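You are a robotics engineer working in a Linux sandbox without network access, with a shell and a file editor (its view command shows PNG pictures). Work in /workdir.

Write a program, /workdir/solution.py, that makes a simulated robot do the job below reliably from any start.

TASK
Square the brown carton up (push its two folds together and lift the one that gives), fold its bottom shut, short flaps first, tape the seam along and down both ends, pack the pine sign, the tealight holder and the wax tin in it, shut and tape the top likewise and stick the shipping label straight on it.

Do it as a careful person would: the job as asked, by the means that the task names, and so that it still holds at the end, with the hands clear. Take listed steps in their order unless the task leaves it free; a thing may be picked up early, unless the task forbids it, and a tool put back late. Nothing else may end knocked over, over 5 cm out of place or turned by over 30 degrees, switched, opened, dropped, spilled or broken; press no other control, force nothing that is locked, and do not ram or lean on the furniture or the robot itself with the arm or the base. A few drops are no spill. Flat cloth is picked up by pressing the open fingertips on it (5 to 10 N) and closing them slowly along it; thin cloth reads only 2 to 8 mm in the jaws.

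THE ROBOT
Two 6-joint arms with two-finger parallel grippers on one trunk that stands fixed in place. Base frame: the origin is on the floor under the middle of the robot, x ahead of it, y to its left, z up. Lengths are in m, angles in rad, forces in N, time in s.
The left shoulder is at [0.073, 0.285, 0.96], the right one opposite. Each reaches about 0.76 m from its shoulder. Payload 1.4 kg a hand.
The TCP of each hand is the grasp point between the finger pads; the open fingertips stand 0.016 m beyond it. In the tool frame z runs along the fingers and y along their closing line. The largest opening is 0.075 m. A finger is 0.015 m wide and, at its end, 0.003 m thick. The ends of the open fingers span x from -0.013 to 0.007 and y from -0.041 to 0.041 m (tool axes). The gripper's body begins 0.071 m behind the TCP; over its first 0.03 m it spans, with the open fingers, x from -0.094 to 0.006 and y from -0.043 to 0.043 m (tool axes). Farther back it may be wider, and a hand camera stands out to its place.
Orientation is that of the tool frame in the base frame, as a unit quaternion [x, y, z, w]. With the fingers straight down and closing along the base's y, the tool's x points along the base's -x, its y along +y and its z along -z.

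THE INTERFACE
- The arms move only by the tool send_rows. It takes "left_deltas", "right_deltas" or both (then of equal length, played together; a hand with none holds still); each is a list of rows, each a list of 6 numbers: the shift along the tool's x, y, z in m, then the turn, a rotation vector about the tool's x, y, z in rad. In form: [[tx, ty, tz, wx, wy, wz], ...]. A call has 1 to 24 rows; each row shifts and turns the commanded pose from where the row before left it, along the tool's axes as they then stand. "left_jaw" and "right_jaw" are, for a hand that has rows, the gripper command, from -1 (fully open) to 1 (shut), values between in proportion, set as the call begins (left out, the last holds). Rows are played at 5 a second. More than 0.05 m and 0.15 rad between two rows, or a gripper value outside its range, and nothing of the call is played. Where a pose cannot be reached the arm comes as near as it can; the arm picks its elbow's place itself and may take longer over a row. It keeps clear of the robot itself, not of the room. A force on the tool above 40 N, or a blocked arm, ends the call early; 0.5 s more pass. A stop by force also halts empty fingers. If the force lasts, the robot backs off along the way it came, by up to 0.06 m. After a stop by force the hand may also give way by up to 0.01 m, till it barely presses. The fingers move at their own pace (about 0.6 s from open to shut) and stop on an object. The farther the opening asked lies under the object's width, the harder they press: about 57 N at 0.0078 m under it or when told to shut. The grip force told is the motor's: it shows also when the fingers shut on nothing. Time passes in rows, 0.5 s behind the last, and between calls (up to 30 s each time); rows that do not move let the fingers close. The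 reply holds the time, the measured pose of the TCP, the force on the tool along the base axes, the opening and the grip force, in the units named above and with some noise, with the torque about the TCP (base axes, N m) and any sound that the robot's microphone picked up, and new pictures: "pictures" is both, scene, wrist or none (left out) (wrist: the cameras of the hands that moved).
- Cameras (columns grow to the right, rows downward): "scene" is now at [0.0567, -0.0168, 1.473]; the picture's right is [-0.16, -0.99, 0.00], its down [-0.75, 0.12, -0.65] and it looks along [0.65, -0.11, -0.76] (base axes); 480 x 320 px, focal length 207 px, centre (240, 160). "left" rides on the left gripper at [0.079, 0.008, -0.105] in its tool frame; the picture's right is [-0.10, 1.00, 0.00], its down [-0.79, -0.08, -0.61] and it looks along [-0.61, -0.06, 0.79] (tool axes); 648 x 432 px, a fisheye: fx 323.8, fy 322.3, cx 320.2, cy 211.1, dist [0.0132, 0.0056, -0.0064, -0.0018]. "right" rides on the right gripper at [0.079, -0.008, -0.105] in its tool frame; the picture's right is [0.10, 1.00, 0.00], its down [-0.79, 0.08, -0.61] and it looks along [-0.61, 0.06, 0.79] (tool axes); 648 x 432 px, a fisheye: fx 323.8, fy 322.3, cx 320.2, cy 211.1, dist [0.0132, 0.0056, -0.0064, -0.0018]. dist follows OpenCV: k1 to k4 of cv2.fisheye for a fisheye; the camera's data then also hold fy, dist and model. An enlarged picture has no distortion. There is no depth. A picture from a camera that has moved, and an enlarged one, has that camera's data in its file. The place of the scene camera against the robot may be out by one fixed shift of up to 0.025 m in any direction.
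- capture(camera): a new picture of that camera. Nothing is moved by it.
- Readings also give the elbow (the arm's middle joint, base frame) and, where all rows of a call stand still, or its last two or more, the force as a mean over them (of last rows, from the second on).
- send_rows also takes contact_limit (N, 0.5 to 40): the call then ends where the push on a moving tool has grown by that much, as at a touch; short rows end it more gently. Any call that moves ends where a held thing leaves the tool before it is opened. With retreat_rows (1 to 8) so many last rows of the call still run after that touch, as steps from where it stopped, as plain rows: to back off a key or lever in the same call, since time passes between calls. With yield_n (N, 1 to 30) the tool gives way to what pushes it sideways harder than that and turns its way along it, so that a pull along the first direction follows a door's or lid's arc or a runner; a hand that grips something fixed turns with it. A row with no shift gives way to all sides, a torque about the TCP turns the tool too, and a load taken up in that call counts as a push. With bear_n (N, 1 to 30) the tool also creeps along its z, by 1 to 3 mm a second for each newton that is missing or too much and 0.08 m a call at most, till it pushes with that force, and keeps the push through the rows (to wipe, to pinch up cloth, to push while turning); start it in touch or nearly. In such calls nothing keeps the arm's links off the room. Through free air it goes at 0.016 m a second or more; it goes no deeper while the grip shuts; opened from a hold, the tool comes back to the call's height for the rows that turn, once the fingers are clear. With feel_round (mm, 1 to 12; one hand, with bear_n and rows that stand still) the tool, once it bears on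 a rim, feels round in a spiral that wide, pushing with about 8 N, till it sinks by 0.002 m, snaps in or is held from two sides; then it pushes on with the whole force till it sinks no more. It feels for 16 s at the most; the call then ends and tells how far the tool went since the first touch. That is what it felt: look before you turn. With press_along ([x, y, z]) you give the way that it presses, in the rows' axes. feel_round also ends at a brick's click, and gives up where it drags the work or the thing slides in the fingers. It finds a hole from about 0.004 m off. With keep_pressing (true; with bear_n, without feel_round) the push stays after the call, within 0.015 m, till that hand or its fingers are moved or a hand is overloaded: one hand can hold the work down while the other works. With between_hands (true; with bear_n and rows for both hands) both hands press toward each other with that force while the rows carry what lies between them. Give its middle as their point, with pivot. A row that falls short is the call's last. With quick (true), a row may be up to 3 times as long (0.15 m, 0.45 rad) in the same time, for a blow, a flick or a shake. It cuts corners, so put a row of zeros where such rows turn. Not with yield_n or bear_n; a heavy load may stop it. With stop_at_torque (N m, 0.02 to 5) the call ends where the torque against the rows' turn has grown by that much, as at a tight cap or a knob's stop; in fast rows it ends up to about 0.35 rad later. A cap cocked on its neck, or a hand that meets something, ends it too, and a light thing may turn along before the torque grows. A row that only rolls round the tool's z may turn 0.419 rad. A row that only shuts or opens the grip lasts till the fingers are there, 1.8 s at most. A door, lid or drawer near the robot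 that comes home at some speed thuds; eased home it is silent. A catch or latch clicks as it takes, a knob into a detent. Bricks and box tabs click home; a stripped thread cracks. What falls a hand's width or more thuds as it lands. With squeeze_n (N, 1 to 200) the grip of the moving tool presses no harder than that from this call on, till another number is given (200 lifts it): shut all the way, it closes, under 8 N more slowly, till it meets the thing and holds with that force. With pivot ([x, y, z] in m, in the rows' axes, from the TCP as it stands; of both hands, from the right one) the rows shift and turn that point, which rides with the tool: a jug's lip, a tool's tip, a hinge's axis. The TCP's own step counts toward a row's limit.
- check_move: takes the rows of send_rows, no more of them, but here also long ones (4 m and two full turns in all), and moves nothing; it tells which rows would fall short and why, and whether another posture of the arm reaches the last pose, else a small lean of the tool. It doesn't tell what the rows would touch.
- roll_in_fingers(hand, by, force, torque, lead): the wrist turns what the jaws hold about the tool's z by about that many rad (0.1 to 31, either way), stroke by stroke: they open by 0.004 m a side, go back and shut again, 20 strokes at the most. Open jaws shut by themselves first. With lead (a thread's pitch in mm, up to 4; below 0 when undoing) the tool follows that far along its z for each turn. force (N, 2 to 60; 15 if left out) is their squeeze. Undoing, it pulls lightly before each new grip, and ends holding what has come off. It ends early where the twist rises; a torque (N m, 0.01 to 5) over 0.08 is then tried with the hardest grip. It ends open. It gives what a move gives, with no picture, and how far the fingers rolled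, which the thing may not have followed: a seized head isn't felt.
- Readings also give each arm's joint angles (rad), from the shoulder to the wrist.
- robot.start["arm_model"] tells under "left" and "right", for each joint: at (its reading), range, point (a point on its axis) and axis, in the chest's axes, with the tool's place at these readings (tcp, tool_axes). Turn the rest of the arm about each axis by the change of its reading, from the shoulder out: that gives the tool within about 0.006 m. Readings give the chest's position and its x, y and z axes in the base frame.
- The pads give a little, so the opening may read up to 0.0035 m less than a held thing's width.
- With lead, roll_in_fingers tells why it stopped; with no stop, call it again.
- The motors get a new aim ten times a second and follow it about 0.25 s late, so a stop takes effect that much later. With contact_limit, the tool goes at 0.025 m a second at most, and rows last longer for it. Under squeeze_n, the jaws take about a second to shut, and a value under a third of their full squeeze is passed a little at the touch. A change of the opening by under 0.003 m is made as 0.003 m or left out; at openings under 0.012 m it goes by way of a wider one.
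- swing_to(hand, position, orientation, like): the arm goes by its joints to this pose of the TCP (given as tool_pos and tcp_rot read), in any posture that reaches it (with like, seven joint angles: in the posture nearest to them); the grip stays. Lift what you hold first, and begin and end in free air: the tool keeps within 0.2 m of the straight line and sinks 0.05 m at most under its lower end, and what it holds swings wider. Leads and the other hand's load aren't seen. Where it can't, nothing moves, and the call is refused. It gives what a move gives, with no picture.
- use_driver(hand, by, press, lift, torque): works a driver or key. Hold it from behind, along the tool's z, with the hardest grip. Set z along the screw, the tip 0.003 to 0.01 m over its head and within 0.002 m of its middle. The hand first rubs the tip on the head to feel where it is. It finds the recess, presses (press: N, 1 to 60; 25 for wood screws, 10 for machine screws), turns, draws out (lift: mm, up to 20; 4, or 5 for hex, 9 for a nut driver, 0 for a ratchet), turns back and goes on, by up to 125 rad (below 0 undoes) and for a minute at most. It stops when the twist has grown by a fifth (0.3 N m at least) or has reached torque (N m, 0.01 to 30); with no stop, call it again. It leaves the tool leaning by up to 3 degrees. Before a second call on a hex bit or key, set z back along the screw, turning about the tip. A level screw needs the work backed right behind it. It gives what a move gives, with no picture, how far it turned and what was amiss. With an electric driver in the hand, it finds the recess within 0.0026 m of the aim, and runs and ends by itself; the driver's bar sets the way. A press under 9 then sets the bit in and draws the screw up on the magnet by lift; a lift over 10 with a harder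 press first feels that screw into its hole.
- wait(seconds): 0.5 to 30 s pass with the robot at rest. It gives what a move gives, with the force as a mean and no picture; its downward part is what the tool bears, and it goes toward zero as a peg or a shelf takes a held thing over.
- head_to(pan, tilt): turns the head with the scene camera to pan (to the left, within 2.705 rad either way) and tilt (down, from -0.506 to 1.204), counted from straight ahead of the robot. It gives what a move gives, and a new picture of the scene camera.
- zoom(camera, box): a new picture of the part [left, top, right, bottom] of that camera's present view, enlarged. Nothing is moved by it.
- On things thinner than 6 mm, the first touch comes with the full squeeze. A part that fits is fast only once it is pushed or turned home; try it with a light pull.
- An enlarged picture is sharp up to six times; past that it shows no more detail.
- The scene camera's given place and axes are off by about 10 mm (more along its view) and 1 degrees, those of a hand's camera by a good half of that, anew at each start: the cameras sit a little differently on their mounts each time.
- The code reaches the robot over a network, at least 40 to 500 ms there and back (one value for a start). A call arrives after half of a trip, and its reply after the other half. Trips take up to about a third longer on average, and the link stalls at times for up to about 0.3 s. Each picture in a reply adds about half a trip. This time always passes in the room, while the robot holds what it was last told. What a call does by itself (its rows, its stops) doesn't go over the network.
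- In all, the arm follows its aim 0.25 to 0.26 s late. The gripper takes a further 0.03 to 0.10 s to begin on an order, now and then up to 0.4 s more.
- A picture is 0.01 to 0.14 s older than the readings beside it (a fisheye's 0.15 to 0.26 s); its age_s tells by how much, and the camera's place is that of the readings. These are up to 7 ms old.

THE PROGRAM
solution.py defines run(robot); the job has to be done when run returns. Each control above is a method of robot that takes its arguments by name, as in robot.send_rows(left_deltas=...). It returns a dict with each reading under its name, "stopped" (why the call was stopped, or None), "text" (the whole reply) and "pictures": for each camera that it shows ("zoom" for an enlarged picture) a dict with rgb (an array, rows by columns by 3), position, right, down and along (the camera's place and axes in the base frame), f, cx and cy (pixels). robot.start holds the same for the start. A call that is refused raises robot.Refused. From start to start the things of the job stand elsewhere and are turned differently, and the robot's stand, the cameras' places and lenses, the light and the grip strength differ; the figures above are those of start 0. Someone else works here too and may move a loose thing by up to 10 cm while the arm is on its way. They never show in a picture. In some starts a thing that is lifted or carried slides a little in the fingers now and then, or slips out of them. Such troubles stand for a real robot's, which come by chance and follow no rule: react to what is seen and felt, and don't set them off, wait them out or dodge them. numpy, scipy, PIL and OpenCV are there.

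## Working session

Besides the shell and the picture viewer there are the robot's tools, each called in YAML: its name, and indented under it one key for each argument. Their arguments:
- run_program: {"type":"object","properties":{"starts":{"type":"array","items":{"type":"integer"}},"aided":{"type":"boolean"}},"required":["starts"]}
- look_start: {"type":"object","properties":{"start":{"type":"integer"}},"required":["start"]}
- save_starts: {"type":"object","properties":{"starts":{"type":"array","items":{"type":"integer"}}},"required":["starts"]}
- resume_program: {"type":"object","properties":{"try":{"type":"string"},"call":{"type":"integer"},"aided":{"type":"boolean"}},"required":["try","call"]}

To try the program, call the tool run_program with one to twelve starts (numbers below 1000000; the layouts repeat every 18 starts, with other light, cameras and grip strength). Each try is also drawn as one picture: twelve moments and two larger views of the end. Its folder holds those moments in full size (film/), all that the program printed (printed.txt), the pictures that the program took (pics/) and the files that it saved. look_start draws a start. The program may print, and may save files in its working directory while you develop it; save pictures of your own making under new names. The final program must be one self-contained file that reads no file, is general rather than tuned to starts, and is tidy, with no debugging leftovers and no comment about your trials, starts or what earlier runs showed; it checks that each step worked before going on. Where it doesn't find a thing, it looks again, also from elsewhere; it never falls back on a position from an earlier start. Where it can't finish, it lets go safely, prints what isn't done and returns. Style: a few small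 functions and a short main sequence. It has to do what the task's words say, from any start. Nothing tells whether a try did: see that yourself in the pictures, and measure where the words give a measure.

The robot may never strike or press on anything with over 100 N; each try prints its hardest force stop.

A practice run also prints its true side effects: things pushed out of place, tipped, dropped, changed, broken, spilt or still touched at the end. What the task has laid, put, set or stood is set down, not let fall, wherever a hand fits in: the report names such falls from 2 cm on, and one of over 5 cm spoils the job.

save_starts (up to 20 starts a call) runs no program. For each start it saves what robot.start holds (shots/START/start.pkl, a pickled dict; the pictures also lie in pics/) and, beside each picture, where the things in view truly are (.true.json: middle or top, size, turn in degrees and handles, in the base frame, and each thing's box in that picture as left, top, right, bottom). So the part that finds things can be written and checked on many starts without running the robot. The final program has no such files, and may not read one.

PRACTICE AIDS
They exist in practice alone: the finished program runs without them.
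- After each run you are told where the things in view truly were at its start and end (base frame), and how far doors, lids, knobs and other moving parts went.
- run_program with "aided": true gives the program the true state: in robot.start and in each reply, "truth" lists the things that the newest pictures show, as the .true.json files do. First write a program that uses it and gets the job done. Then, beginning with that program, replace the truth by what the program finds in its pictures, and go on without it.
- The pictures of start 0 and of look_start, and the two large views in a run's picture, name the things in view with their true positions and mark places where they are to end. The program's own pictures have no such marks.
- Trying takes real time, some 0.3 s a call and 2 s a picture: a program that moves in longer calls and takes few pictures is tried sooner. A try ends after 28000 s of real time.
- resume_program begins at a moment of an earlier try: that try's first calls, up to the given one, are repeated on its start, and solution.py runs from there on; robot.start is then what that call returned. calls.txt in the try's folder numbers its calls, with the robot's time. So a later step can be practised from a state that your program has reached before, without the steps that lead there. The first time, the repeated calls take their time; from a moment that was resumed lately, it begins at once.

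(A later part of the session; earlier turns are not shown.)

View /workdir/pics/a.png

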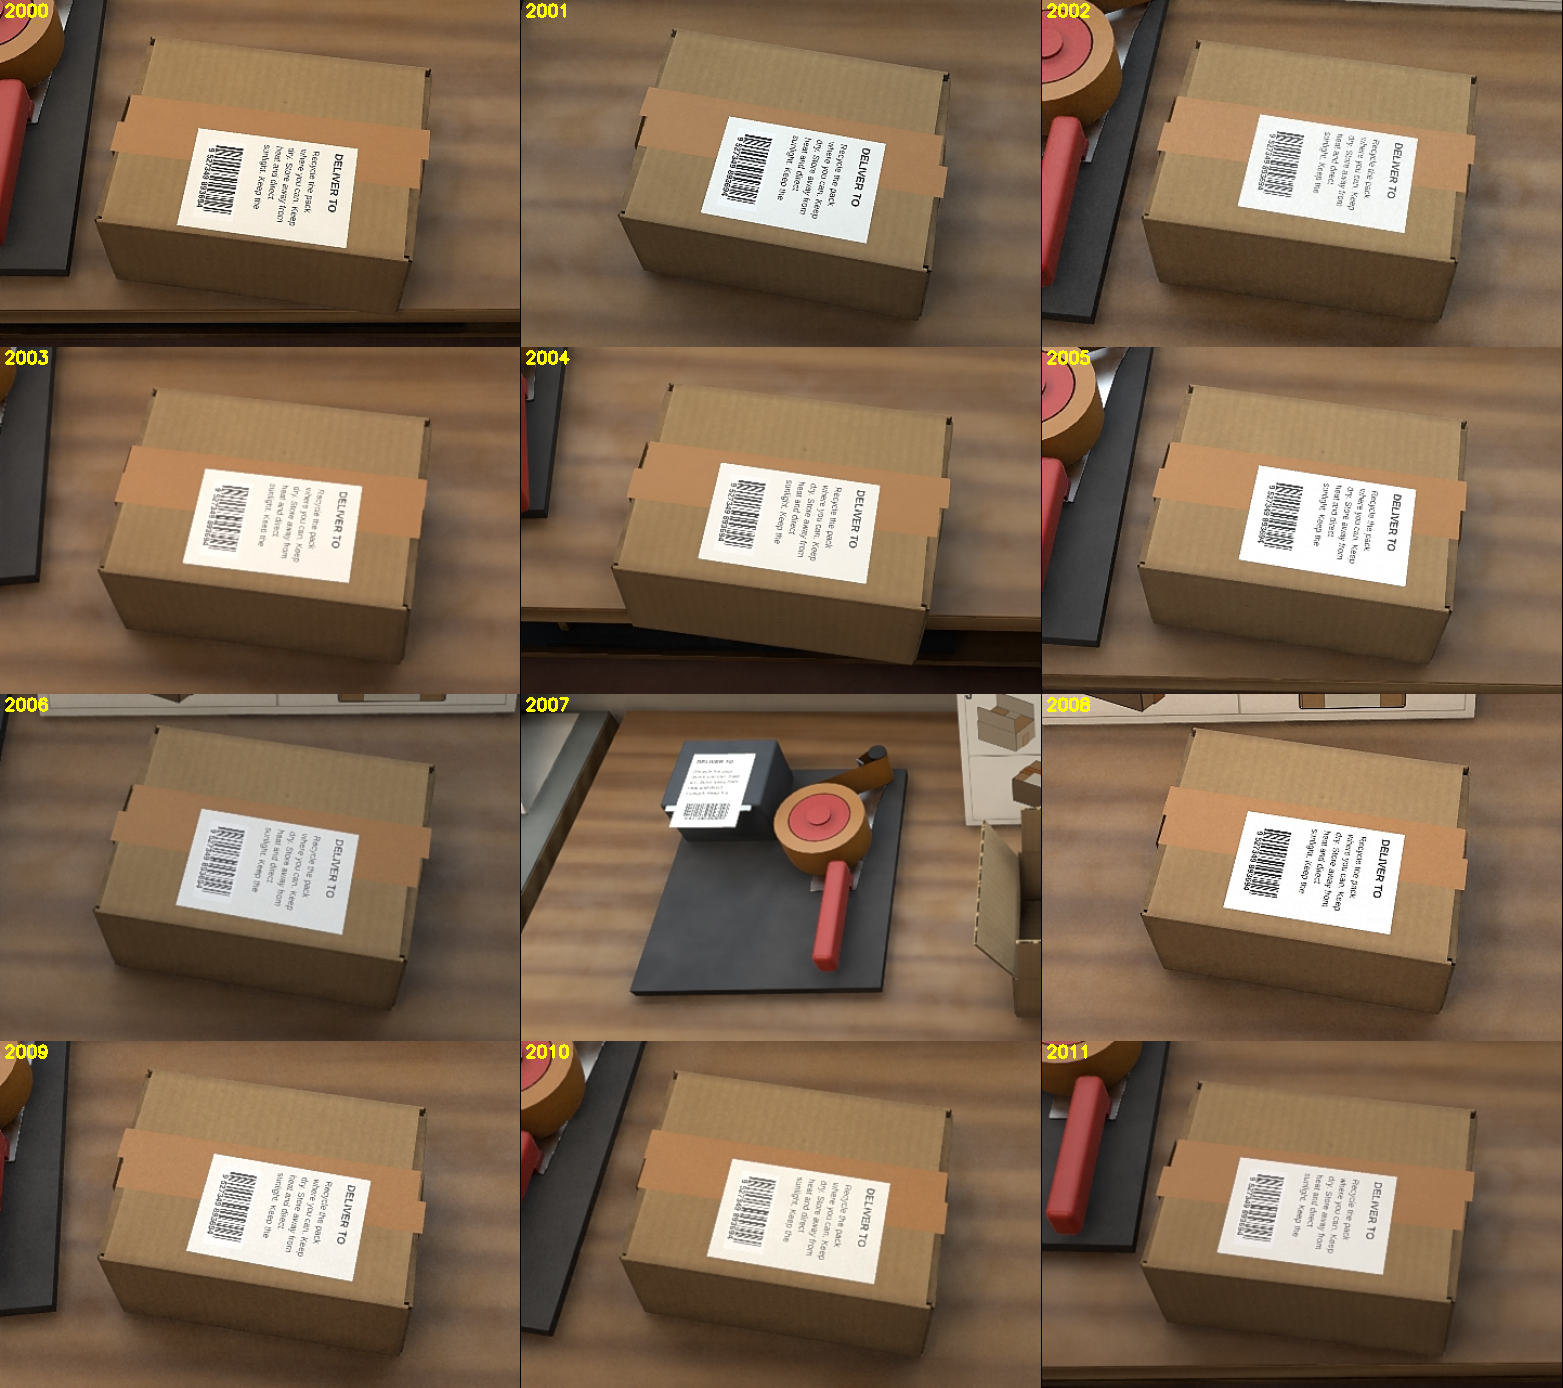

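```bash
cd /workdir && sed -n 380,428p runs/246_start2007/calls.txt | awk '{printf "%s %s %s; ", $1,$2,$4}'; ls runs/246_start2007/pics | grep png | tail -62 | tr '\n' ' '
```

```text
380 697.6 send_rows; 381 697.8 zoom; 382 699.8 send_rows; 383 699.9 zoom; 384 700.4 zoom; 385 700.9 zoom; 386 705.3 send_rows; 387 705.4 zoom; 388 707.2 send_rows; 389 708.9 send_rows; 390 710.5 send_rows; 391 714.7 send_rows; 392 715.8 head_to; 393 716.0 zoom; 394 716.4 zoom; 395 716.7 zoom; 396 718.1 zoom; 397 718.4 zoom; 398 718.6 zoom; 399 718.9 zoom; 400 719.1 zoom; 401 719.4 zoom; 402 719.7 zoom; 403 722.3 send_rows; 404 722.4 zoom; 405 725.0 send_rows; 406 725.1 zoom; 407 725.6 zoom; 408 726.0 zoom; 409 730.6 send_rows; 410 730.7 zoom; 411 736.6 send_rows; 412 737.6 send_rows; 413 737.7 zoom; 414 740.3 send_rows; 415 740.4 zoom; 416 740.9 zoom; 417 741.4 zoom; 418 745.8 send_rows; 419 745.9 zoom; 420 751.7 send_rows; 421 752.5 send_rows; 422 752.6 zoom; 423 755.2 send_rows; 424 755.3 zoom; 425 758.2 send_rows; 426 758.3 zoom; 427 760.9 send_rows; 428 761.0 zoom; 434_zoom.png 439_scene.png 440_zoom.png 441_zoom.png 442_zoom.png 443_zoom.png 444_zoom.png 445_zoom.png 446_zoom.png 447_zoom.png 448_zoom.png 449_zoom.png 451_zoom.png 453_zoom.png 454_zoom.png 455_zoom.png 457_zoom.png 460_zoom.png 462_zoom.png 463_zoom.png 464_zoom.png 466_zoom.png 469_zoom.png 472_zoom.png 474_zoom.png 476_zoom.png 481_scene.png 482_zoom.png 483_zoom.png 484_zoom.png 485_zoom.png 486_zoom.png 487_zoom.png 488_zoom.png 489_zoom.png 491_zoom.png 492_zoom.png 493_zoom.png 495_zoom.png 503_scene.png 504_zoom.png 505_zoom.png 506_zoom.png 507_zoom.png 508_zoom.png 510_zoom.png 511_zoom.png 512_zoom.png 513_zoom.png 514_zoom.png 516_zoom.png 517_zoom.png 519_zoom.png 521_zoom.png 522_zoom.png 524_zoom.png 526_zoom.png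 528_zoom.png 533_zoom.png 534_zoom.png 537_zoom.png 551_zoom.png 
```

```bash
cd /workdir && cat > dev/sheet.py <<'E'
import sys,cv2,numpy as np,glob
d,cols,w=sys.argv[1],int(sys.argv[2]),int(sys.argv[3]); ims=[]
for n in sys.argv[4:]:
    f=glob.glob('/workdir/runs/%s/pics/%s_*.png'%(d,n))[0]; im=cv2.resize(cv2.imread(f),(w,w*2//3),interpolation=cv2.INTER_AREA); cv2.putText(im,n,(4,14),0,0.5,(0,255,255),1); ims.append(im)
ims+=[ims[0]*0]*(-len(ims)%cols); cv2.imwrite('/workdir/pics/a.png',np.vstack([np.hstack(ims[i:i+cols]) for i in range(0,len(ims),cols)]))
E
python3 dev/sheet.py 246_start2007 4 390 434 439 445 446 447 449 451 453 457 460 466 469 472 474 476 481
```

```text
(no output)
```

View /workdir/pics/a.png

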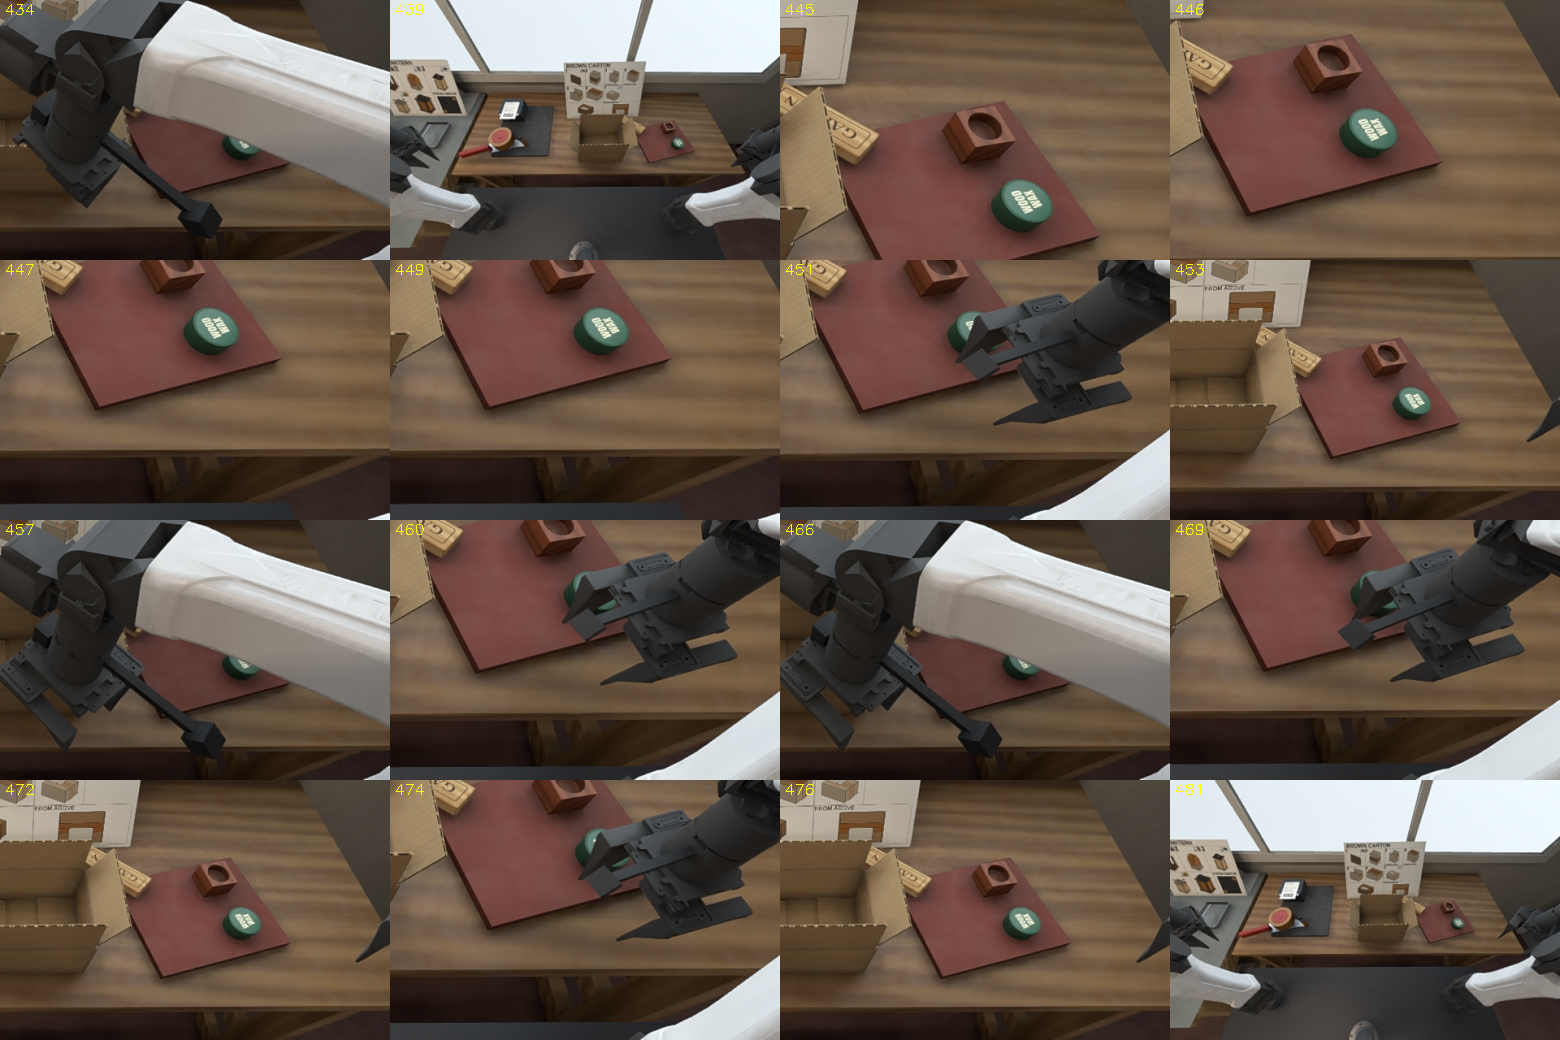

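```bash
cd /workdir && sed -n 1,150p src/d_head.py | cut -c1-200
```

```text
class Eyes:
    """The head camera, and what is known of the things on the table."""

    def __init__(self, robot, arms):
        self.robot, self.arms, self.things, self.pan, self.retries, self.lifted = robot, arms, arms.things, 0, 0, set()
        self.mount, self.whole, self.site, self.fed_label, self.label_side = np.zeros(6), None, None, None, None
        self.box, self.or_else, self.lying_gun, self.gun_places = Carton(on_table([0.4, 0]), 0, LYING, FLAT), [], None, {}

    def hidden(self, with_load=True):
        return np.vstack([self.arms.body(hand)[:None if with_load else BODY_BALLS] for hand in SIDE])

    def overview(self):
        self.whole = View(self.robot.head_to(pan=self.pan, tilt=1.0)['pictures']['scene'], self.mount, None, self.hidden())
        return self.whole

    def look(self, point, size, with_load=True):
        """An enlarged picture that reaches size up and down from a point."""
        half = min(160, size * self.whole.focal / ((point - self.whole.eye) @ self.whole.axes[:, 2])) * np.array([1.5, 1])
        middle = np.clip(self.whole.project(point), half, [480, 320] - half)
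        picture = self.robot.zoom(camera='scene', box=[int(v) for v in (*(middle - half), *(middle + half))])['pictures']['zoom']
        if burnt(picture):
            picture = unburnt(picture, self.robot.capture(camera='scene')['pictures']['scene'])
        hidden = self.hidden(with_load)
        return View(picture, self.mount, self.whole, hidden[norm(hidden[:, :3] - self.whole.eye) < norm(point - self.whole.eye) + size / 2])

    def board(self, name, size, colour, near, swing, laden=None):
        middle = self.whole.peak(colour, BOARD, 0.22, near, (0.28, 0.32))
        view, shape = self.look(middle, 0.24), slab(size, TABLE)
        x = fit(view, laden or shape, colour, [*middle[:2], 0], 0.08, swing)
        if view.quality(shape(x), colour)[1] > 0.08:
            self.things[name] = standing(x, size, TABLE)
        expect(name in self.things, f'the {name} is not found')
        return view, shape, x

    def take_stock(self):
        """Find everything anew; gives the sights that the camera can be checked by."""
        self.overview()
        sights = [self.board('black board', BLACK_BOARD, 'black', (0.5, 0.38), 30, board_and_feeder),
                  self.board('red board', RED_BOARD, 'maroon', (0.45, -0.4), 90),
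                  self.find_carton(self.whole.peak('card', TABLE + 0.03, 0.25, (0.42, 0), (0.25, 0.4)))]
        middle, self.things['feeder'] = self.box.middle, feeder(self.things['black board'], 0.03)
        self.things['leaflet'] = leaflet(fit(self.whole, leaflet_shape, 'grey', [middle[0] + 0.2, middle[1], 0], 0.13, 5))
        self.gun()
        return sights

    def survey(self):
        """Find the things, and how the camera sits: by the things' sizes and by the robot's own plate."""
        self.mount, self.pan = np.zeros(6), (0, 0.1, -0.1)[self.retries % 3]
        self.mount[0] -= plate_offset(self.overview())
        self.mount = calibrate(self.take_stock() + [(self.whole, plate_shape, ZERO)], self.mount)
        self.take_stock()

    def gauge_arms(self):
        """The arms are not quite where they read. Find their faults from how their cameras and the head see the leaflet."""
        arms, sheet = self.arms, self.things['leaflet']
        head = self.look(sheet.middle - 0.1 * sheet.axes[:, 0], 0.2)
        sheet = leaflet(head.refine(leaflet_shape, [*(sheet.middle - sheet.axes @ [0.1, 0, 0.154])[:2], yaw_of(sheet.axes[:, 0])], [0.01, 0.01, 3]))
        head_marks, shots = marks(head.picture['rgb'], head.project, sheet), []
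        for hand in SIDE:
            for pose in gauging_poses(arms, hand):
                with contextlib.suppress(Trouble):
                    arms.travel(**{hand: pose})
                    arms.reply = self.robot.wait(seconds=0.5)
                    picture = self.robot.capture(camera=hand)['pictures'][hand]
                    shots.append(hand_shot(hand, arms.angles(hand), picture, head, head_marks, sheet))
            arms.park(hand)
            expect(sum(shot.hand == hand for shot in shots) >= 7, f'the {hand} hand does not see the leaflet')
        faults, miss = arm_faults(shots, head.eye, sheet)  # DEV print('gauge', len(shots), round(miss, 2), np.degrees(faults[:, :6]).round(1).tolist(), (1000 * faults[:, 6:]).round().tolist())
        expect(miss < 2.5, 'the arms are not gauged')
        self.mount[1] -= faults[:, 7].mean()
        faults[:, 7] -= faults[:, 7].mean()
        for hand, fault in zip(SIDE, faults):
            q = solve(hand, arms.aim(hand).tcp, arms.aim(hand).axes)[0]
            FAULTS[hand] = fault
            arms.arm[hand].aim = Pose(*chain(hand, q)[:2], ZERO, ZERO)

    def foresee(self, **changes):
        self.box = self.box._replace(**changes)
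        self.things['carton'] = self.box.block()

    def shows_carton(self, view, box, plainly):
        shown, edges, colour = view.quality(solid(box.faces()), 'card')
        return shown > 0.25 and colour > 0.25 and edges > (0.16 if plainly else max(0.085, 0.04 / colour))

    def carton_place(self):
        """The carton, when only its place can have changed."""
        return self.carton(stiff=True)

    def carton(self, stiff=False, **changes):
        """The carton, looked for where it should be after the given changes, and then around there."""
        self.foresee(**changes)
        view = self.look(self.box.block().middle, 0.19)
        box = fit_carton(view, self.box, stiff=stiff)
        if np.abs(np.subtract(box.flaps, self.box.flaps)).max() > 25:
            box = fit_carton(view, box._replace(skew=self.box.skew))
        if self.shows_carton(view, box, True):
            self.foresee(**box._asdict())
            self.or_else = []
        else:
            self.find_carton(self.box.middle, box)
        return self.box

    def find_carton(self, middle, *likely):
        """Look for the carton in a wide picture, in each of the ways that it may lie."""
        view, found = self.look(middle, 0.27), list(likely)
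        for box in (self.box, *self.or_else):
            ways = {LYING: [(0, skew) for skew in (FLAT, 32, 54, 83)], BOTTOM_UP: [(0, 90), (0, 45), (60, 55)][:3 if max(box.flaps) < 30 else 1]}
            for spin, skew in ways.get(box.turns, [(0, 90)]):
                guess = box._replace(foot=on_table(middle), yaw=box.yaw + spin, skew=skew)
                found.append(fit_carton(view, guess._replace(foot=2 * guess.foot - on_table(guess.middle)), 0.11, 40))
            found.append(fit_carton(view, box))
        box = max(found, key=lambda box: view.merit(solid(box.faces()), 'card') * (1.15 if any(box is other for other in likely) else 1))
        expect(self.shows_carton(view, box, False), 'the carton is not found')
        self.box = box
        self.foresee()
        return view, lambda x: solid(box._replace(foot=on_table(x), yaw=x[2], skew=FLAT).faces()), carton_numbers(box)[:3]

    def good(self, name):
        """One of the goods: looked for where it was, then with the hand out of the way all over the right half of the table.
        One that has been lifted may have fallen on its side."""
        def on_board(point):
            return board.gap(on_table(point) + 0.005 * UP) < 0

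        def fitted(view, middle, reach, size, swing):
            x = fit(view, good_shape(name, size, BOARD), colour, [*middle[:2], yaw_of(was.axes[:, 0])], reach, swing)
            foot = BOARD if on_board(x) else TABLE
            x = fit(view, good_shape(name, size, foot), colour, x, 0.016, min(swing, 5))
            return standing(x, size, foot), good_shape(name, size, foot)(x)

        def sought(middle, reach, confined):
            view = self.look(middle, max(reach, 0.11) + 0.05)
            view.ground = view.outline(board.corners([0.02, 0.02, 0.035])) if confined else 1 - view.outline(self.box.corners())
            good, shape = max((fitted(view, middle, reach, *way) for way in ways), key=lambda found: view.merit(found[1], colour))
            shown, edges, coloured = view.quality(shape, colour)  # DEV overlay(view, '%s q%.2f %.2f %.2f' % (name, shown, edges, coloured), shape)
            if shown > 0.3 and edges > (0.17 if confined or reach < 0.02 else 0.24) and coloured > 0.33:
                self.things[name] = good
                return True
            return was is not board and norm((good.middle - was.middle)[:2]) < 0.008 and edges > 0.06 and coloured > 0.33

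        board, (length, width, height) = self.things['red board'], GOODS[name]
        was, (colour, swing) = self.things.get(name, board), COLOUR_AND_SWING[name]
        ways = [(GOODS[name], swing)] + [((length, height, width), 90)] * (name in self.lifted and name != 'wax tin')
        if sought(was.middle, 0.11 if on_board(was.middle) else 0.012, on_board(was.middle)):
            return self.things[name]
        for aside in (0.5, 0.12):
            self.arms.park('right', aside=aside)
            if any(sought(board.middle + y * LEFT, 0.2, confined) for y, confined in ((0, True), (0, False), (0.25, False))):
                return self.things[name]
        raise Trouble(f'the {name} is not found')
```

```bash
cd /workdir && cat src/d_eyes.py | cut -c1-190; sed -n '76,200p' src/d_find.py | cut -c1-190
```

```text
# ---------------------------------------------------------------- seeing

NO_FACES, NOTHING = np.zeros((0, 3, 3)), np.zeros((0, 2, 3))


def above(values, level, width):
    return 0.5 + 0.5 * np.tanh((values - level) / width)


def sides(faces):
    """The four sides of each face (corner, side, side), as lines (start, run)."""
    o, u, v = np.moveaxis(faces, 1, 0)
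    return np.stack([np.concatenate([o, o + v, o, o + u]), np.concatenate([u, u, v, v])], 1)


def solid(faces, lines=NOTHING):
    """A shape: its faces, and the lines at which edges are to be seen."""
    return faces, np.concatenate([sides(faces), lines])


def box_faces(block):
    """The top and the four upright faces of a block."""
    a, b, c = (2 * block.axes * block.half).T
    o = block.middle - (a + b + c) / 2
    return np.array([(o + c, a, b), (o, a, c), (o + b, a, c), (o, b, c), (o + a, b, c)])


def ring(middle, axes, radius, count=20):
    """A circle about the axes' z, as lines."""
    angles = np.linspace(0, 360, count + 1)
    points = middle + 1.008 * radius * (np.outer(cos(angles), axes[:, 0]) + np.outer(sin(angles), axes[:, 1]))
    return np.stack([points[:-1], np.diff(points, axis=0)], 1)


class Sketch:
    """Points on the edges and spots on the faces of a shape, as far as an eye sees them."""

    def __init__(self, shape, eye, pitch=0.008):
        (faces, lines), self.pitch = shape, pitch
        counts = np.maximum(1, norm(lines[:, 1]) // pitch).astype(int)
        self.line = np.repeat(np.arange(len(lines)), counts)
        self.part = np.concatenate([(np.arange(n) + 0.5) / n for n in counts])[:, None]
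        points = self.edges(shape)[0]
        keep = np.flatnonzero(self.in_sight(points, faces, eye))
        keep = keep[np.unique(np.round(unit(points[keep] - eye) / pitch), axis=0, return_index=True)[1]]
        self.line, self.part = self.line[keep], self.part[keep]
        self.points, self.ways = self.edges(shape)
        grid = np.array(list(itertools.product((np.arange(7) + 0.5) / 7, repeat=2)))
        spots = (faces[:, :1] + grid @ faces[:, 1:]).reshape(-1, 3)
        areas = np.abs((np.repeat(np.cross(faces[:, 1], faces[:, 2]), 49, 0) * unit(eye - spots)).sum(1)) / 49
        keep = self.in_sight(spots, faces, eye)
        self.spots, self.areas = spots[keep], areas[keep]

    def edges(self, shape):
        lines = shape[1][self.line]
        return lines[:, 0] + self.part * lines[:, 1], unit(lines[:, 1])

    @staticmethod
    def in_sight(points, faces, eye):
        normals, rays = np.cross(faces[:, 1], faces[:, 2]), eye - points
        t = ((faces[:, 0] * normals).sum(1) - points @ normals.T) / (rays @ normals.T + 1e-15)
        hits = points[:, None] + t[..., None] * rays[:, None] - faces[:, 0]
        uv = np.einsum('pfi,fij->pfj', hits, np.linalg.pinv(faces[:, 1:]))
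        return ~((t > 0.002) & (uv > 0).all(2) & (uv < 1).all(2)).any(1)


class View:
    """A picture of the head camera: where its pixels look, which colours and which edges they show."""

    def __init__(self, picture, mount=np.zeros(6), whole=None, hidden=()):
        self.picture, self.focal = picture, picture['f']
        self.centre = np.array([picture['cx'], picture['cy']]) - 0.5
        self.remount(mount)
        logs = np.log(cv2.GaussianBlur(picture['rgb'].astype(np.float32), (0, 0), 1.0) + 4)
        self.tone = np.array([logs.mean(2), logs[..., 0] - logs[..., 1], logs[..., 1] - logs[..., 2]])
        self.wood = self.wood_tone() if whole is None else whole.wood + self.tone_against(whole)
        self.open, self.ground = np.ones(logs.shape[:2], np.float32), 1
        if whole:
            self.open[max(0, int(self.project(PLATE_EDGE + 0.008 * AHEAD)[1])):] = 0
        for ball in hidden:
            radius = self.focal * (ball[3] + 0.004) / max(0.1, (ball[:3] - self.eye) @ self.axes[:, 2])
            cv2.circle(self.open, tuple(np.clip(self.project(ball[:3]), -9999, 9999).astype(int).tolist()), int(radius), 0, -1)
        down_slope, right_slope = np.gradient(self.tone * np.float32([1, 2, 1.5])[:, None, None], axis=(1, 2))
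        xx, xy, yy = (right_slope ** 2).sum(0), (right_slope * down_slope).sum(0), (down_slope ** 2).sum(0)
        self.slopes = np.sqrt([np.abs(xx * float(sin(a) ** 2) - xy * float(sin(2 * a)) + yy * float(cos(a) ** 2)) for a in range(0, 180, 15)])
        edges = self.slopes / (self.slopes + 0.03)
        edges -= np.roll(edges, 6, 0)
        self.edges = {blur: np.array([(cv2.GaussianBlur(cv2.dilate(e, np.ones((blur, blur))), (0, 0), 0.4 * blur + 0.4) - 0.06) * self.open
                                      for e in edges]) for blur in (1, 5)}

    def remount(self, mount):
        """mount: how the camera really sits against what it tells, as a shift and a turn."""
        self.eye = self.picture['position'] + mount[:3]
        self.axes = Rot.from_rotvec(mount[3:]).as_matrix() @ np.column_stack([self.picture[k] for k in ('right', 'down', 'along')])

    def wood_tone(self):
        table = np.array(list(itertools.product(np.arange(0.36, 0.66, 0.01), np.arange(-0.75, 0.55, 0.01), [TABLE])))
        tones = self.tones(table)
        return np.median(tones[(tones[:, 1] > 0.12) & (tones[:, 2] > 0.22)], 0)

    def tones(self, points):
        return np.column_stack([self.sample(tone, self.project(points)) for tone in self.tone])

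    def tone_against(self, whole):
        """By how much this picture is lighter and tinted, where it shows the same as the first one."""
        points = self.at_height(np.array(list(itertools.product(range(8, 480, 16), range(8, 320, 16)))), TABLE)
        changes = self.tones(points) - whole.tones(points)
        changes = changes[(np.abs(changes[:, 1:]).max(1) < 0.08) & (np.abs(whole.tones(points)[:, 0] - whole.wood[0]) < 0.6)]
        return np.median(changes, 0) if len(changes) > 20 else ZERO

    def colour(self, name):
        """How surely (0 to 1) each pixel has that colour; colours are told against the table's wood."""
        light, red, yellow = self.tone - self.wood[:, None, None]
        grey = above(-red, 0.1, 0.03) * above(-yellow, 0.14, 0.03) * above(red, -0.36, 0.03)
        return {'card': lambda: above(cv2.GaussianBlur(yellow - 1.5 * red, (0, 0), 1.5), 0, 0.03) * above(yellow, -0.1, 0.03) * above(red, -0.15, 0.03),
                'wood': lambda: above(-np.abs(yellow - 2.1 * red), -0.2, 0.04) * above(yellow, -0.12, 0.03) * above(light, -0.7, 0.1),
                'grey': lambda: grey,
                'black': lambda: grey * above(-light, -0.1, 0.1),
                'white': lambda: grey * above(light, 0.45, 0.1),
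                'maroon': lambda: above(red, 0.1, 0.03) * above(-yellow, 0.15, 0.02) * above(-red, -0.4, 0.03),
                'red': lambda: np.maximum(above(red - 0.5 * yellow, 0.45, 0.04) * above(-yellow, 0.1, 0.04), above(red - yellow, 0.6, 0.06)),
                'walnut': lambda: above(red, 0.12, 0.03) * above(yellow, -0.14, 0.02),
                'green': lambda: above(-red, 0.38, 0.03)}[name]().astype(np.float32) * self.ground

    def outline(self, points):
        """A mask of the pixels that the points' hull covers."""
        return cv2.fillConvexPoly(np.zeros_like(self.open), cv2.convexHull(self.project(points).astype(np.int32)), 1)

    def project(self, points):
        d = (points - self.eye) @ self.axes
        return self.centre + self.focal * d[..., :2] / np.maximum(d[..., 2:], 0.05)

    def at_height(self, pixels, z):
        rays = ((pixels - self.centre) / self.focal) @ self.axes[:, :2].T + self.axes[:, 2]
        return self.eye + rays * (z - self.eye[2]) / np.minimum(rays[..., 2:], -0.01)

    @staticmethod
    def sample(image, pixels, layer=None):
        u, v = np.moveaxis(pixels, -1, 0).astype(np.float32)
        if layer is not None:
            height = image.shape[1]
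            image, v = image.reshape(-1, image.shape[2]), np.where((v >= 0) & (v <= height - 1), v + height * layer, -9).astype(np.float32)
        shape = (-1, u.shape[-1])
        return cv2.remap(image, u.reshape(shape), v.reshape(shape), cv2.INTER_LINEAR).reshape(u.shape) if u.size else u

    def directed(self, points, ways):
        pixels = self.project(points)
        way = self.project(points + 0.002 * ways) - pixels
        return pixels, way, np.round(np.arctan2(way[..., 1], way[..., 0]) * 12 / np.pi).astype(int) % 12

    def match(self, sketch, paint, blur, pivot=ZERO, moves=np.zeros((1, 3))):
        """How well a sketch fits the edges and the paint, for each of the moves (x, y, yaw about pivot)."""
        turns = Rot.from_euler('z', -moves[:, 2:], degrees=True).as_matrix()
        shifts = (pivot + moves * [1, 1, 0])[:, None]
        pixels, _, layer = self.directed((sketch.points - pivot) @ turns + shifts, sketch.ways @ turns)
        spots = self.sample(paint, self.project((sketch.spots - pivot) @ turns + shifts))
        return sketch.pitch * self.sample(self.edges[blur], pixels, layer).sum(1) + 25 * spots @ sketch.areas

    def paint(self, name):
        return (self.colour(name) - 0.5) * self.open

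    def search(self, shape, x, paint, reach, swing, step=0.008, swing_step=5):
        """The best of the shape's placings x = (x, y, yaw, ...) on a grid, and its score."""
        shifts, yaws = np.arange(-(reach // step), reach // step + 1) * step, np.arange(-(swing // swing_step), swing // swing_step + 1) * swing_step
        moves = np.array(list(itertools.product(shifts, shifts, yaws)))
        scores = self.match(Sketch(shape(x), self.eye, 0.012), paint, 5, on_table(x), moves)
        return np.concatenate([x[:3] + moves[scores.argmax()], x[3:]]), scores.max()

    def sightings(self, shape, reach, pitch=0.006):
        """Look across the shape's edges for the picture's; gives a function for how far a shape's edges miss those."""
        sketch = Sketch(shape, self.eye, pitch)
        pixels, way, layer = self.directed(sketch.points, sketch.ways)
        across, offsets = unit(way + 1e-9) @ [[0, 1], [-1, 0]], np.arange(-reach, reach + 0.1, 0.25)
        found = self.sample(self.edges[1], pixels[:, None] + offsets[:, None] * across[:, None], layer[:, None])
        nearest = (found * np.exp(-0.7 * (offsets / reach) ** 2)).argmax(1)
        seen = pixels + offsets[nearest, None] * across
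        weight = np.clip(found[np.arange(len(found)), nearest], 0, 0.4) * (norm(way) * norm(sketch.points - self.eye) > 0.0005 * self.focal)
        return lambda shape: 2 * weight * ((self.project(sketch.edges(shape)[0]) - seen) * across).sum(1)

    def refine(self, shape, x, spread, reaches=(6, 3, 2)):
        """Fit the numbers x of a shape to the picture's edges; spread tells how far each may be off."""
        guess, spread = np.array(x, float), np.array(spread, float)
        x = np.zeros(len(guess))
        for reach in reaches:
            miss = self.sightings(shape(guess + x * spread), reach)
            x = adjust(lambda x: miss(shape(guess + x * spread)), x)
        return guess + x * spread

    def quality(self, shape, colour):
        """How much of a shape is in view, how clear its edges are there, and how much of it has its colour."""
        sketch = Sketch(shape, self.eye)
        pixels, _, layer = self.directed(sketch.points, sketch.ways)
        shown, spots = self.sample(self.open, pixels), self.project(sketch.spots)
        areas = sketch.areas * self.sample(self.open, spots)
        return (shown.mean(), self.sample(self.edges[1], pixels, layer).sum() / (shown.sum() + 1),
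                self.sample(self.colour(colour), spots) @ areas / (areas.sum() + 1e-9))

    def merit(self, shape, colour):
        shown, edges, coloured = self.quality(shape, colour)
        return min(shown, 0.4) * edges * (0.2 + coloured)

    def peak(self, colour, z, size, near, within):
        """Where, at height z, a patch of that size shows most of a colour."""
        xs, ys = (near[k] + np.arange(-within[k], within[k], 0.004) for k in (0, 1))
        grid = np.stack(np.broadcast_arrays(xs[:, None], ys, z), -1)
        amount = self.sample(self.colour(colour) * self.open, self.project(grid))
        return grid.reshape(-1, 3)[cv2.GaussianBlur(amount, (0, 0), size / 0.012, borderType=cv2.BORDER_CONSTANT).argmax()]


def burnt(picture):
    """Whether coloured things are overexposed in a picture."""
    return ((picture['rgb'][..., 0] > 250) & (picture['rgb'][..., 2] < 200)).mean() > 0.004


def unburnt(picture, wide):
    """An overexposed enlargement dimmed to the wide picture's brightness, and with what is burnt out in it taken from there."""
    k = wide['f'] / picture['f']
    to_wide = np.column_stack([k * np.eye(2), [wide[c] - 0.5 - k * (picture[c] - 0.5) for c in ('cx', 'cy')]])
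    same = cv2.warpAffine(np.float32(wide['rgb']), to_wide, (480, 320), flags=cv2.INTER_LINEAR | cv2.WARP_INVERSE_MAP)
    sound = (picture['rgb'].max(2) < 245) & (same.min(2) > 25)
    dimmed = picture['rgb'] / np.median(picture['rgb'][sound] / same[sound], 0)
    return dict(picture, rgb=np.where(picture['rgb'] < 250, dimmed, np.maximum(dimmed, same)).clip(0, 255).astype(np.uint8))


def adjust(misses, x):
    """Robust Gauss-Newton steps; x is scaled so that it is expected to be about 0 +- 1."""
    for _ in range(2):
        now = misses(x)
        slope = np.column_stack([(misses(x + 0.01 * e) - now) / 0.01 for e in np.eye(len(x))])
        step = np.zeros(len(x))
        for _ in range(6):
            weighted = slope.T / (1 + ((now + slope @ step) / 0.6) ** 2)
            step = np.linalg.solve(weighted @ slope + np.eye(len(x)), -weighted @ now - x)
        x = x + step
    return x


def leaflet_shape(x):
    return NO_FACES, sides(box_faces(leaflet(x))[3:4])


def plate_shape(x):
    return NO_FACES, np.array([(PLATE_EDGE, 0.35 * LEFT)])


def carton_of(box, x):
    return box._replace(foot=on_table(x), yaw=x[2], skew=x[3], flaps=tuple(x[4:]))


def carton_shape(box):
    """The carton's shape by (x, y, yaw, skew, four flaps)."""
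    return lambda x: solid(carton_of(box, x).faces())


def carton_numbers(box):
    return np.array([*box.foot[:2], box.yaw, box.skew, *box.flaps])


def fit(view, shape, colour, guess, reach, swing):
    """(x, y, yaw) of a thing of a known shape and colour."""
    paint = view.paint(colour)
    x = view.search(shape, np.array(guess, float), paint, reach, swing, max(0.004, reach / 8))[0]
    x = view.search(shape, x, paint, max(0.006, reach / 8), min(swing, 4), 0.003, 2)[0]
    return view.refine(shape, x, [0.01, 0.01, 3])


def fit_carton(view, box, reach=0.024, swing=10, stiff=False):
    """The carton near a guess; a stiff one keeps its skew and its flaps."""
    shape, paint = carton_shape(box), view.paint('card')

    def varied(x, index, values):
        return [np.concatenate([x[:index], [value], x[index + 1:]]) for value in values]

    def sharpness(x):
        return view.match(Sketch(shape(x), view.eye), paint * (box.turns == LYING), 1)[0]

    shears, folds = (box.turns in ways and not (stiff or box.taped) for ways in ((LYING, BOTTOM_UP), (BOTTOM_UP, UPRIGHT)))
    x = view.search(shape, carton_numbers(box), paint, reach, swing, 0.008 if reach < 0.05 else 0.012)[0]
    if box.turns % 1:
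        tilted = [box._replace(turns=BOTTOM_UP + tilt / 90) for tilt in range(25, 76, 4)]
        (x, _), box = max(((view.search(carton_shape(b), x, paint, 0.024, 0, 0.006), b) for b in tilted), key=lambda found: found[0][1])
        shape = carton_shape(box)
    elif shears:
        skews = (FLAT, 13, 22, 32, 43, 54, 65, 75, 83, 90, 98, 108) if box.turns == LYING else (25, 35, 45, 55, 65, 75, 82, 90, 98, 110)
        tries = varied(x, 3, [skew for skew in skews if abs(skew - box.skew) < 25])
        x = max((view.search(shape, t, paint, 0.016, 0 if box.turns == LYING else 5) for t in tries), key=lambda found: found[1])[0]
    x = view.search(shape, x, paint, 0.008, 4, 0.004, 2)[0]
    spread = [0.01, 0.01, 3, *np.where([shears and x[3] > FLAT] + [folds] * 4, 4, 1e-3)]
    x = view.refine(shape, x, spread)
    if shears and box.turns == LYING and x[3] > 50:
        skews = np.add.outer([x[3], 180 - x[3]], np.arange(-9, 10, 1.5)).flat
        x = max((t + np.pad(0.15 * (cos(t[3]) - cos(x[3])) * yawed(x[2])[:2, 1], (0, 6)) for t in varied(x, 3, skews)), key=sharpness)
    elif folds:
        for index, (guess, (angles, cost)) in enumerate(zip(box.flaps, FLAP_ANGLES[:2 if min(box.flaps[:2]) > 40 else 4]), 4):
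            x = max(varied(x, index, angles), key=lambda t: sharpness(t) - cost * min(abs(t[index] - guess), 35))
    return carton_of(box, view.refine(shape, x, spread, (2, 2)))


def fit_held_gun(view, gun, grip):
    """The gun near a guess, which is off mainly by a swing between the finger pads; its red hub leads the way."""
    def turned(x):
        spin = Rot.from_rotvec(gun.axes @ x[3:]).as_matrix()
        return Gun(grip + x[:3] + spin @ (gun.roller - grip), spin @ gun.axes)

    def fitted(swing):
        start = np.array([0, 0, 0, 0, swing, 0])
        x = start + spread * least_squares(lambda x: [*(view.project(turned(start + spread * x).hub) - hub), *x], np.zeros(6)).x
        return turned(view.refine(lambda x: gun_shape(turned(x)), x, spread, (6, 4, 3, 2)))

    spread = np.array([0.005, 0.005, 0.005, 0.02, 0.08, 0.02])
    hub = view.project(view.peak('red', gun.hub[2], 0.05, gun.hub, (0.05, 0.05)))
    return max(map(fitted, (0, -0.12, 0.12)), key=lambda gun: view.merit(gun_shape(gun), 'red'))


def plate_offset(view):
    """How far ahead of its place the edge of the robot's own plate seems to lie."""
    offsets = np.arange(-0.05, 0.05, 0.001)
    grid = PLATE_EDGE + offsets[:, None, None] * AHEAD + np.linspace(0, 0.35, 30)[:, None] * LEFT
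    return offsets[np.cumsum(view.sample(view.colour('grey'), view.project(grid)).mean(1) - 0.6).argmax()]


def calibrate(sights, mount):
    """The camera's mount that fits best to things of known size and height; a sight is (view, shape, (x, y, yaw))."""
    numbers = np.concatenate([mount / MOUNT_SPREAD, np.zeros(3 * len(sights))])

    def shapes(numbers):
        for (view, shape, x), change in zip(sights, numbers[6:].reshape(-1, 3)):
            view.remount(numbers[:6] * MOUNT_SPREAD)
            yield view, shape(x + change * [0.05, 0.05, 5])

    for reach in (6, 5, 4, 3, 2, 2):
        misses = [view.sightings(shape, reach, 0.008) for view, shape in shapes(numbers)]
        numbers = adjust(lambda numbers: np.concatenate([miss(shape) for miss, (_, shape) in zip(misses, shapes(numbers))]), numbers)
    return numbers[:6] * MOUNT_SPREAD
```

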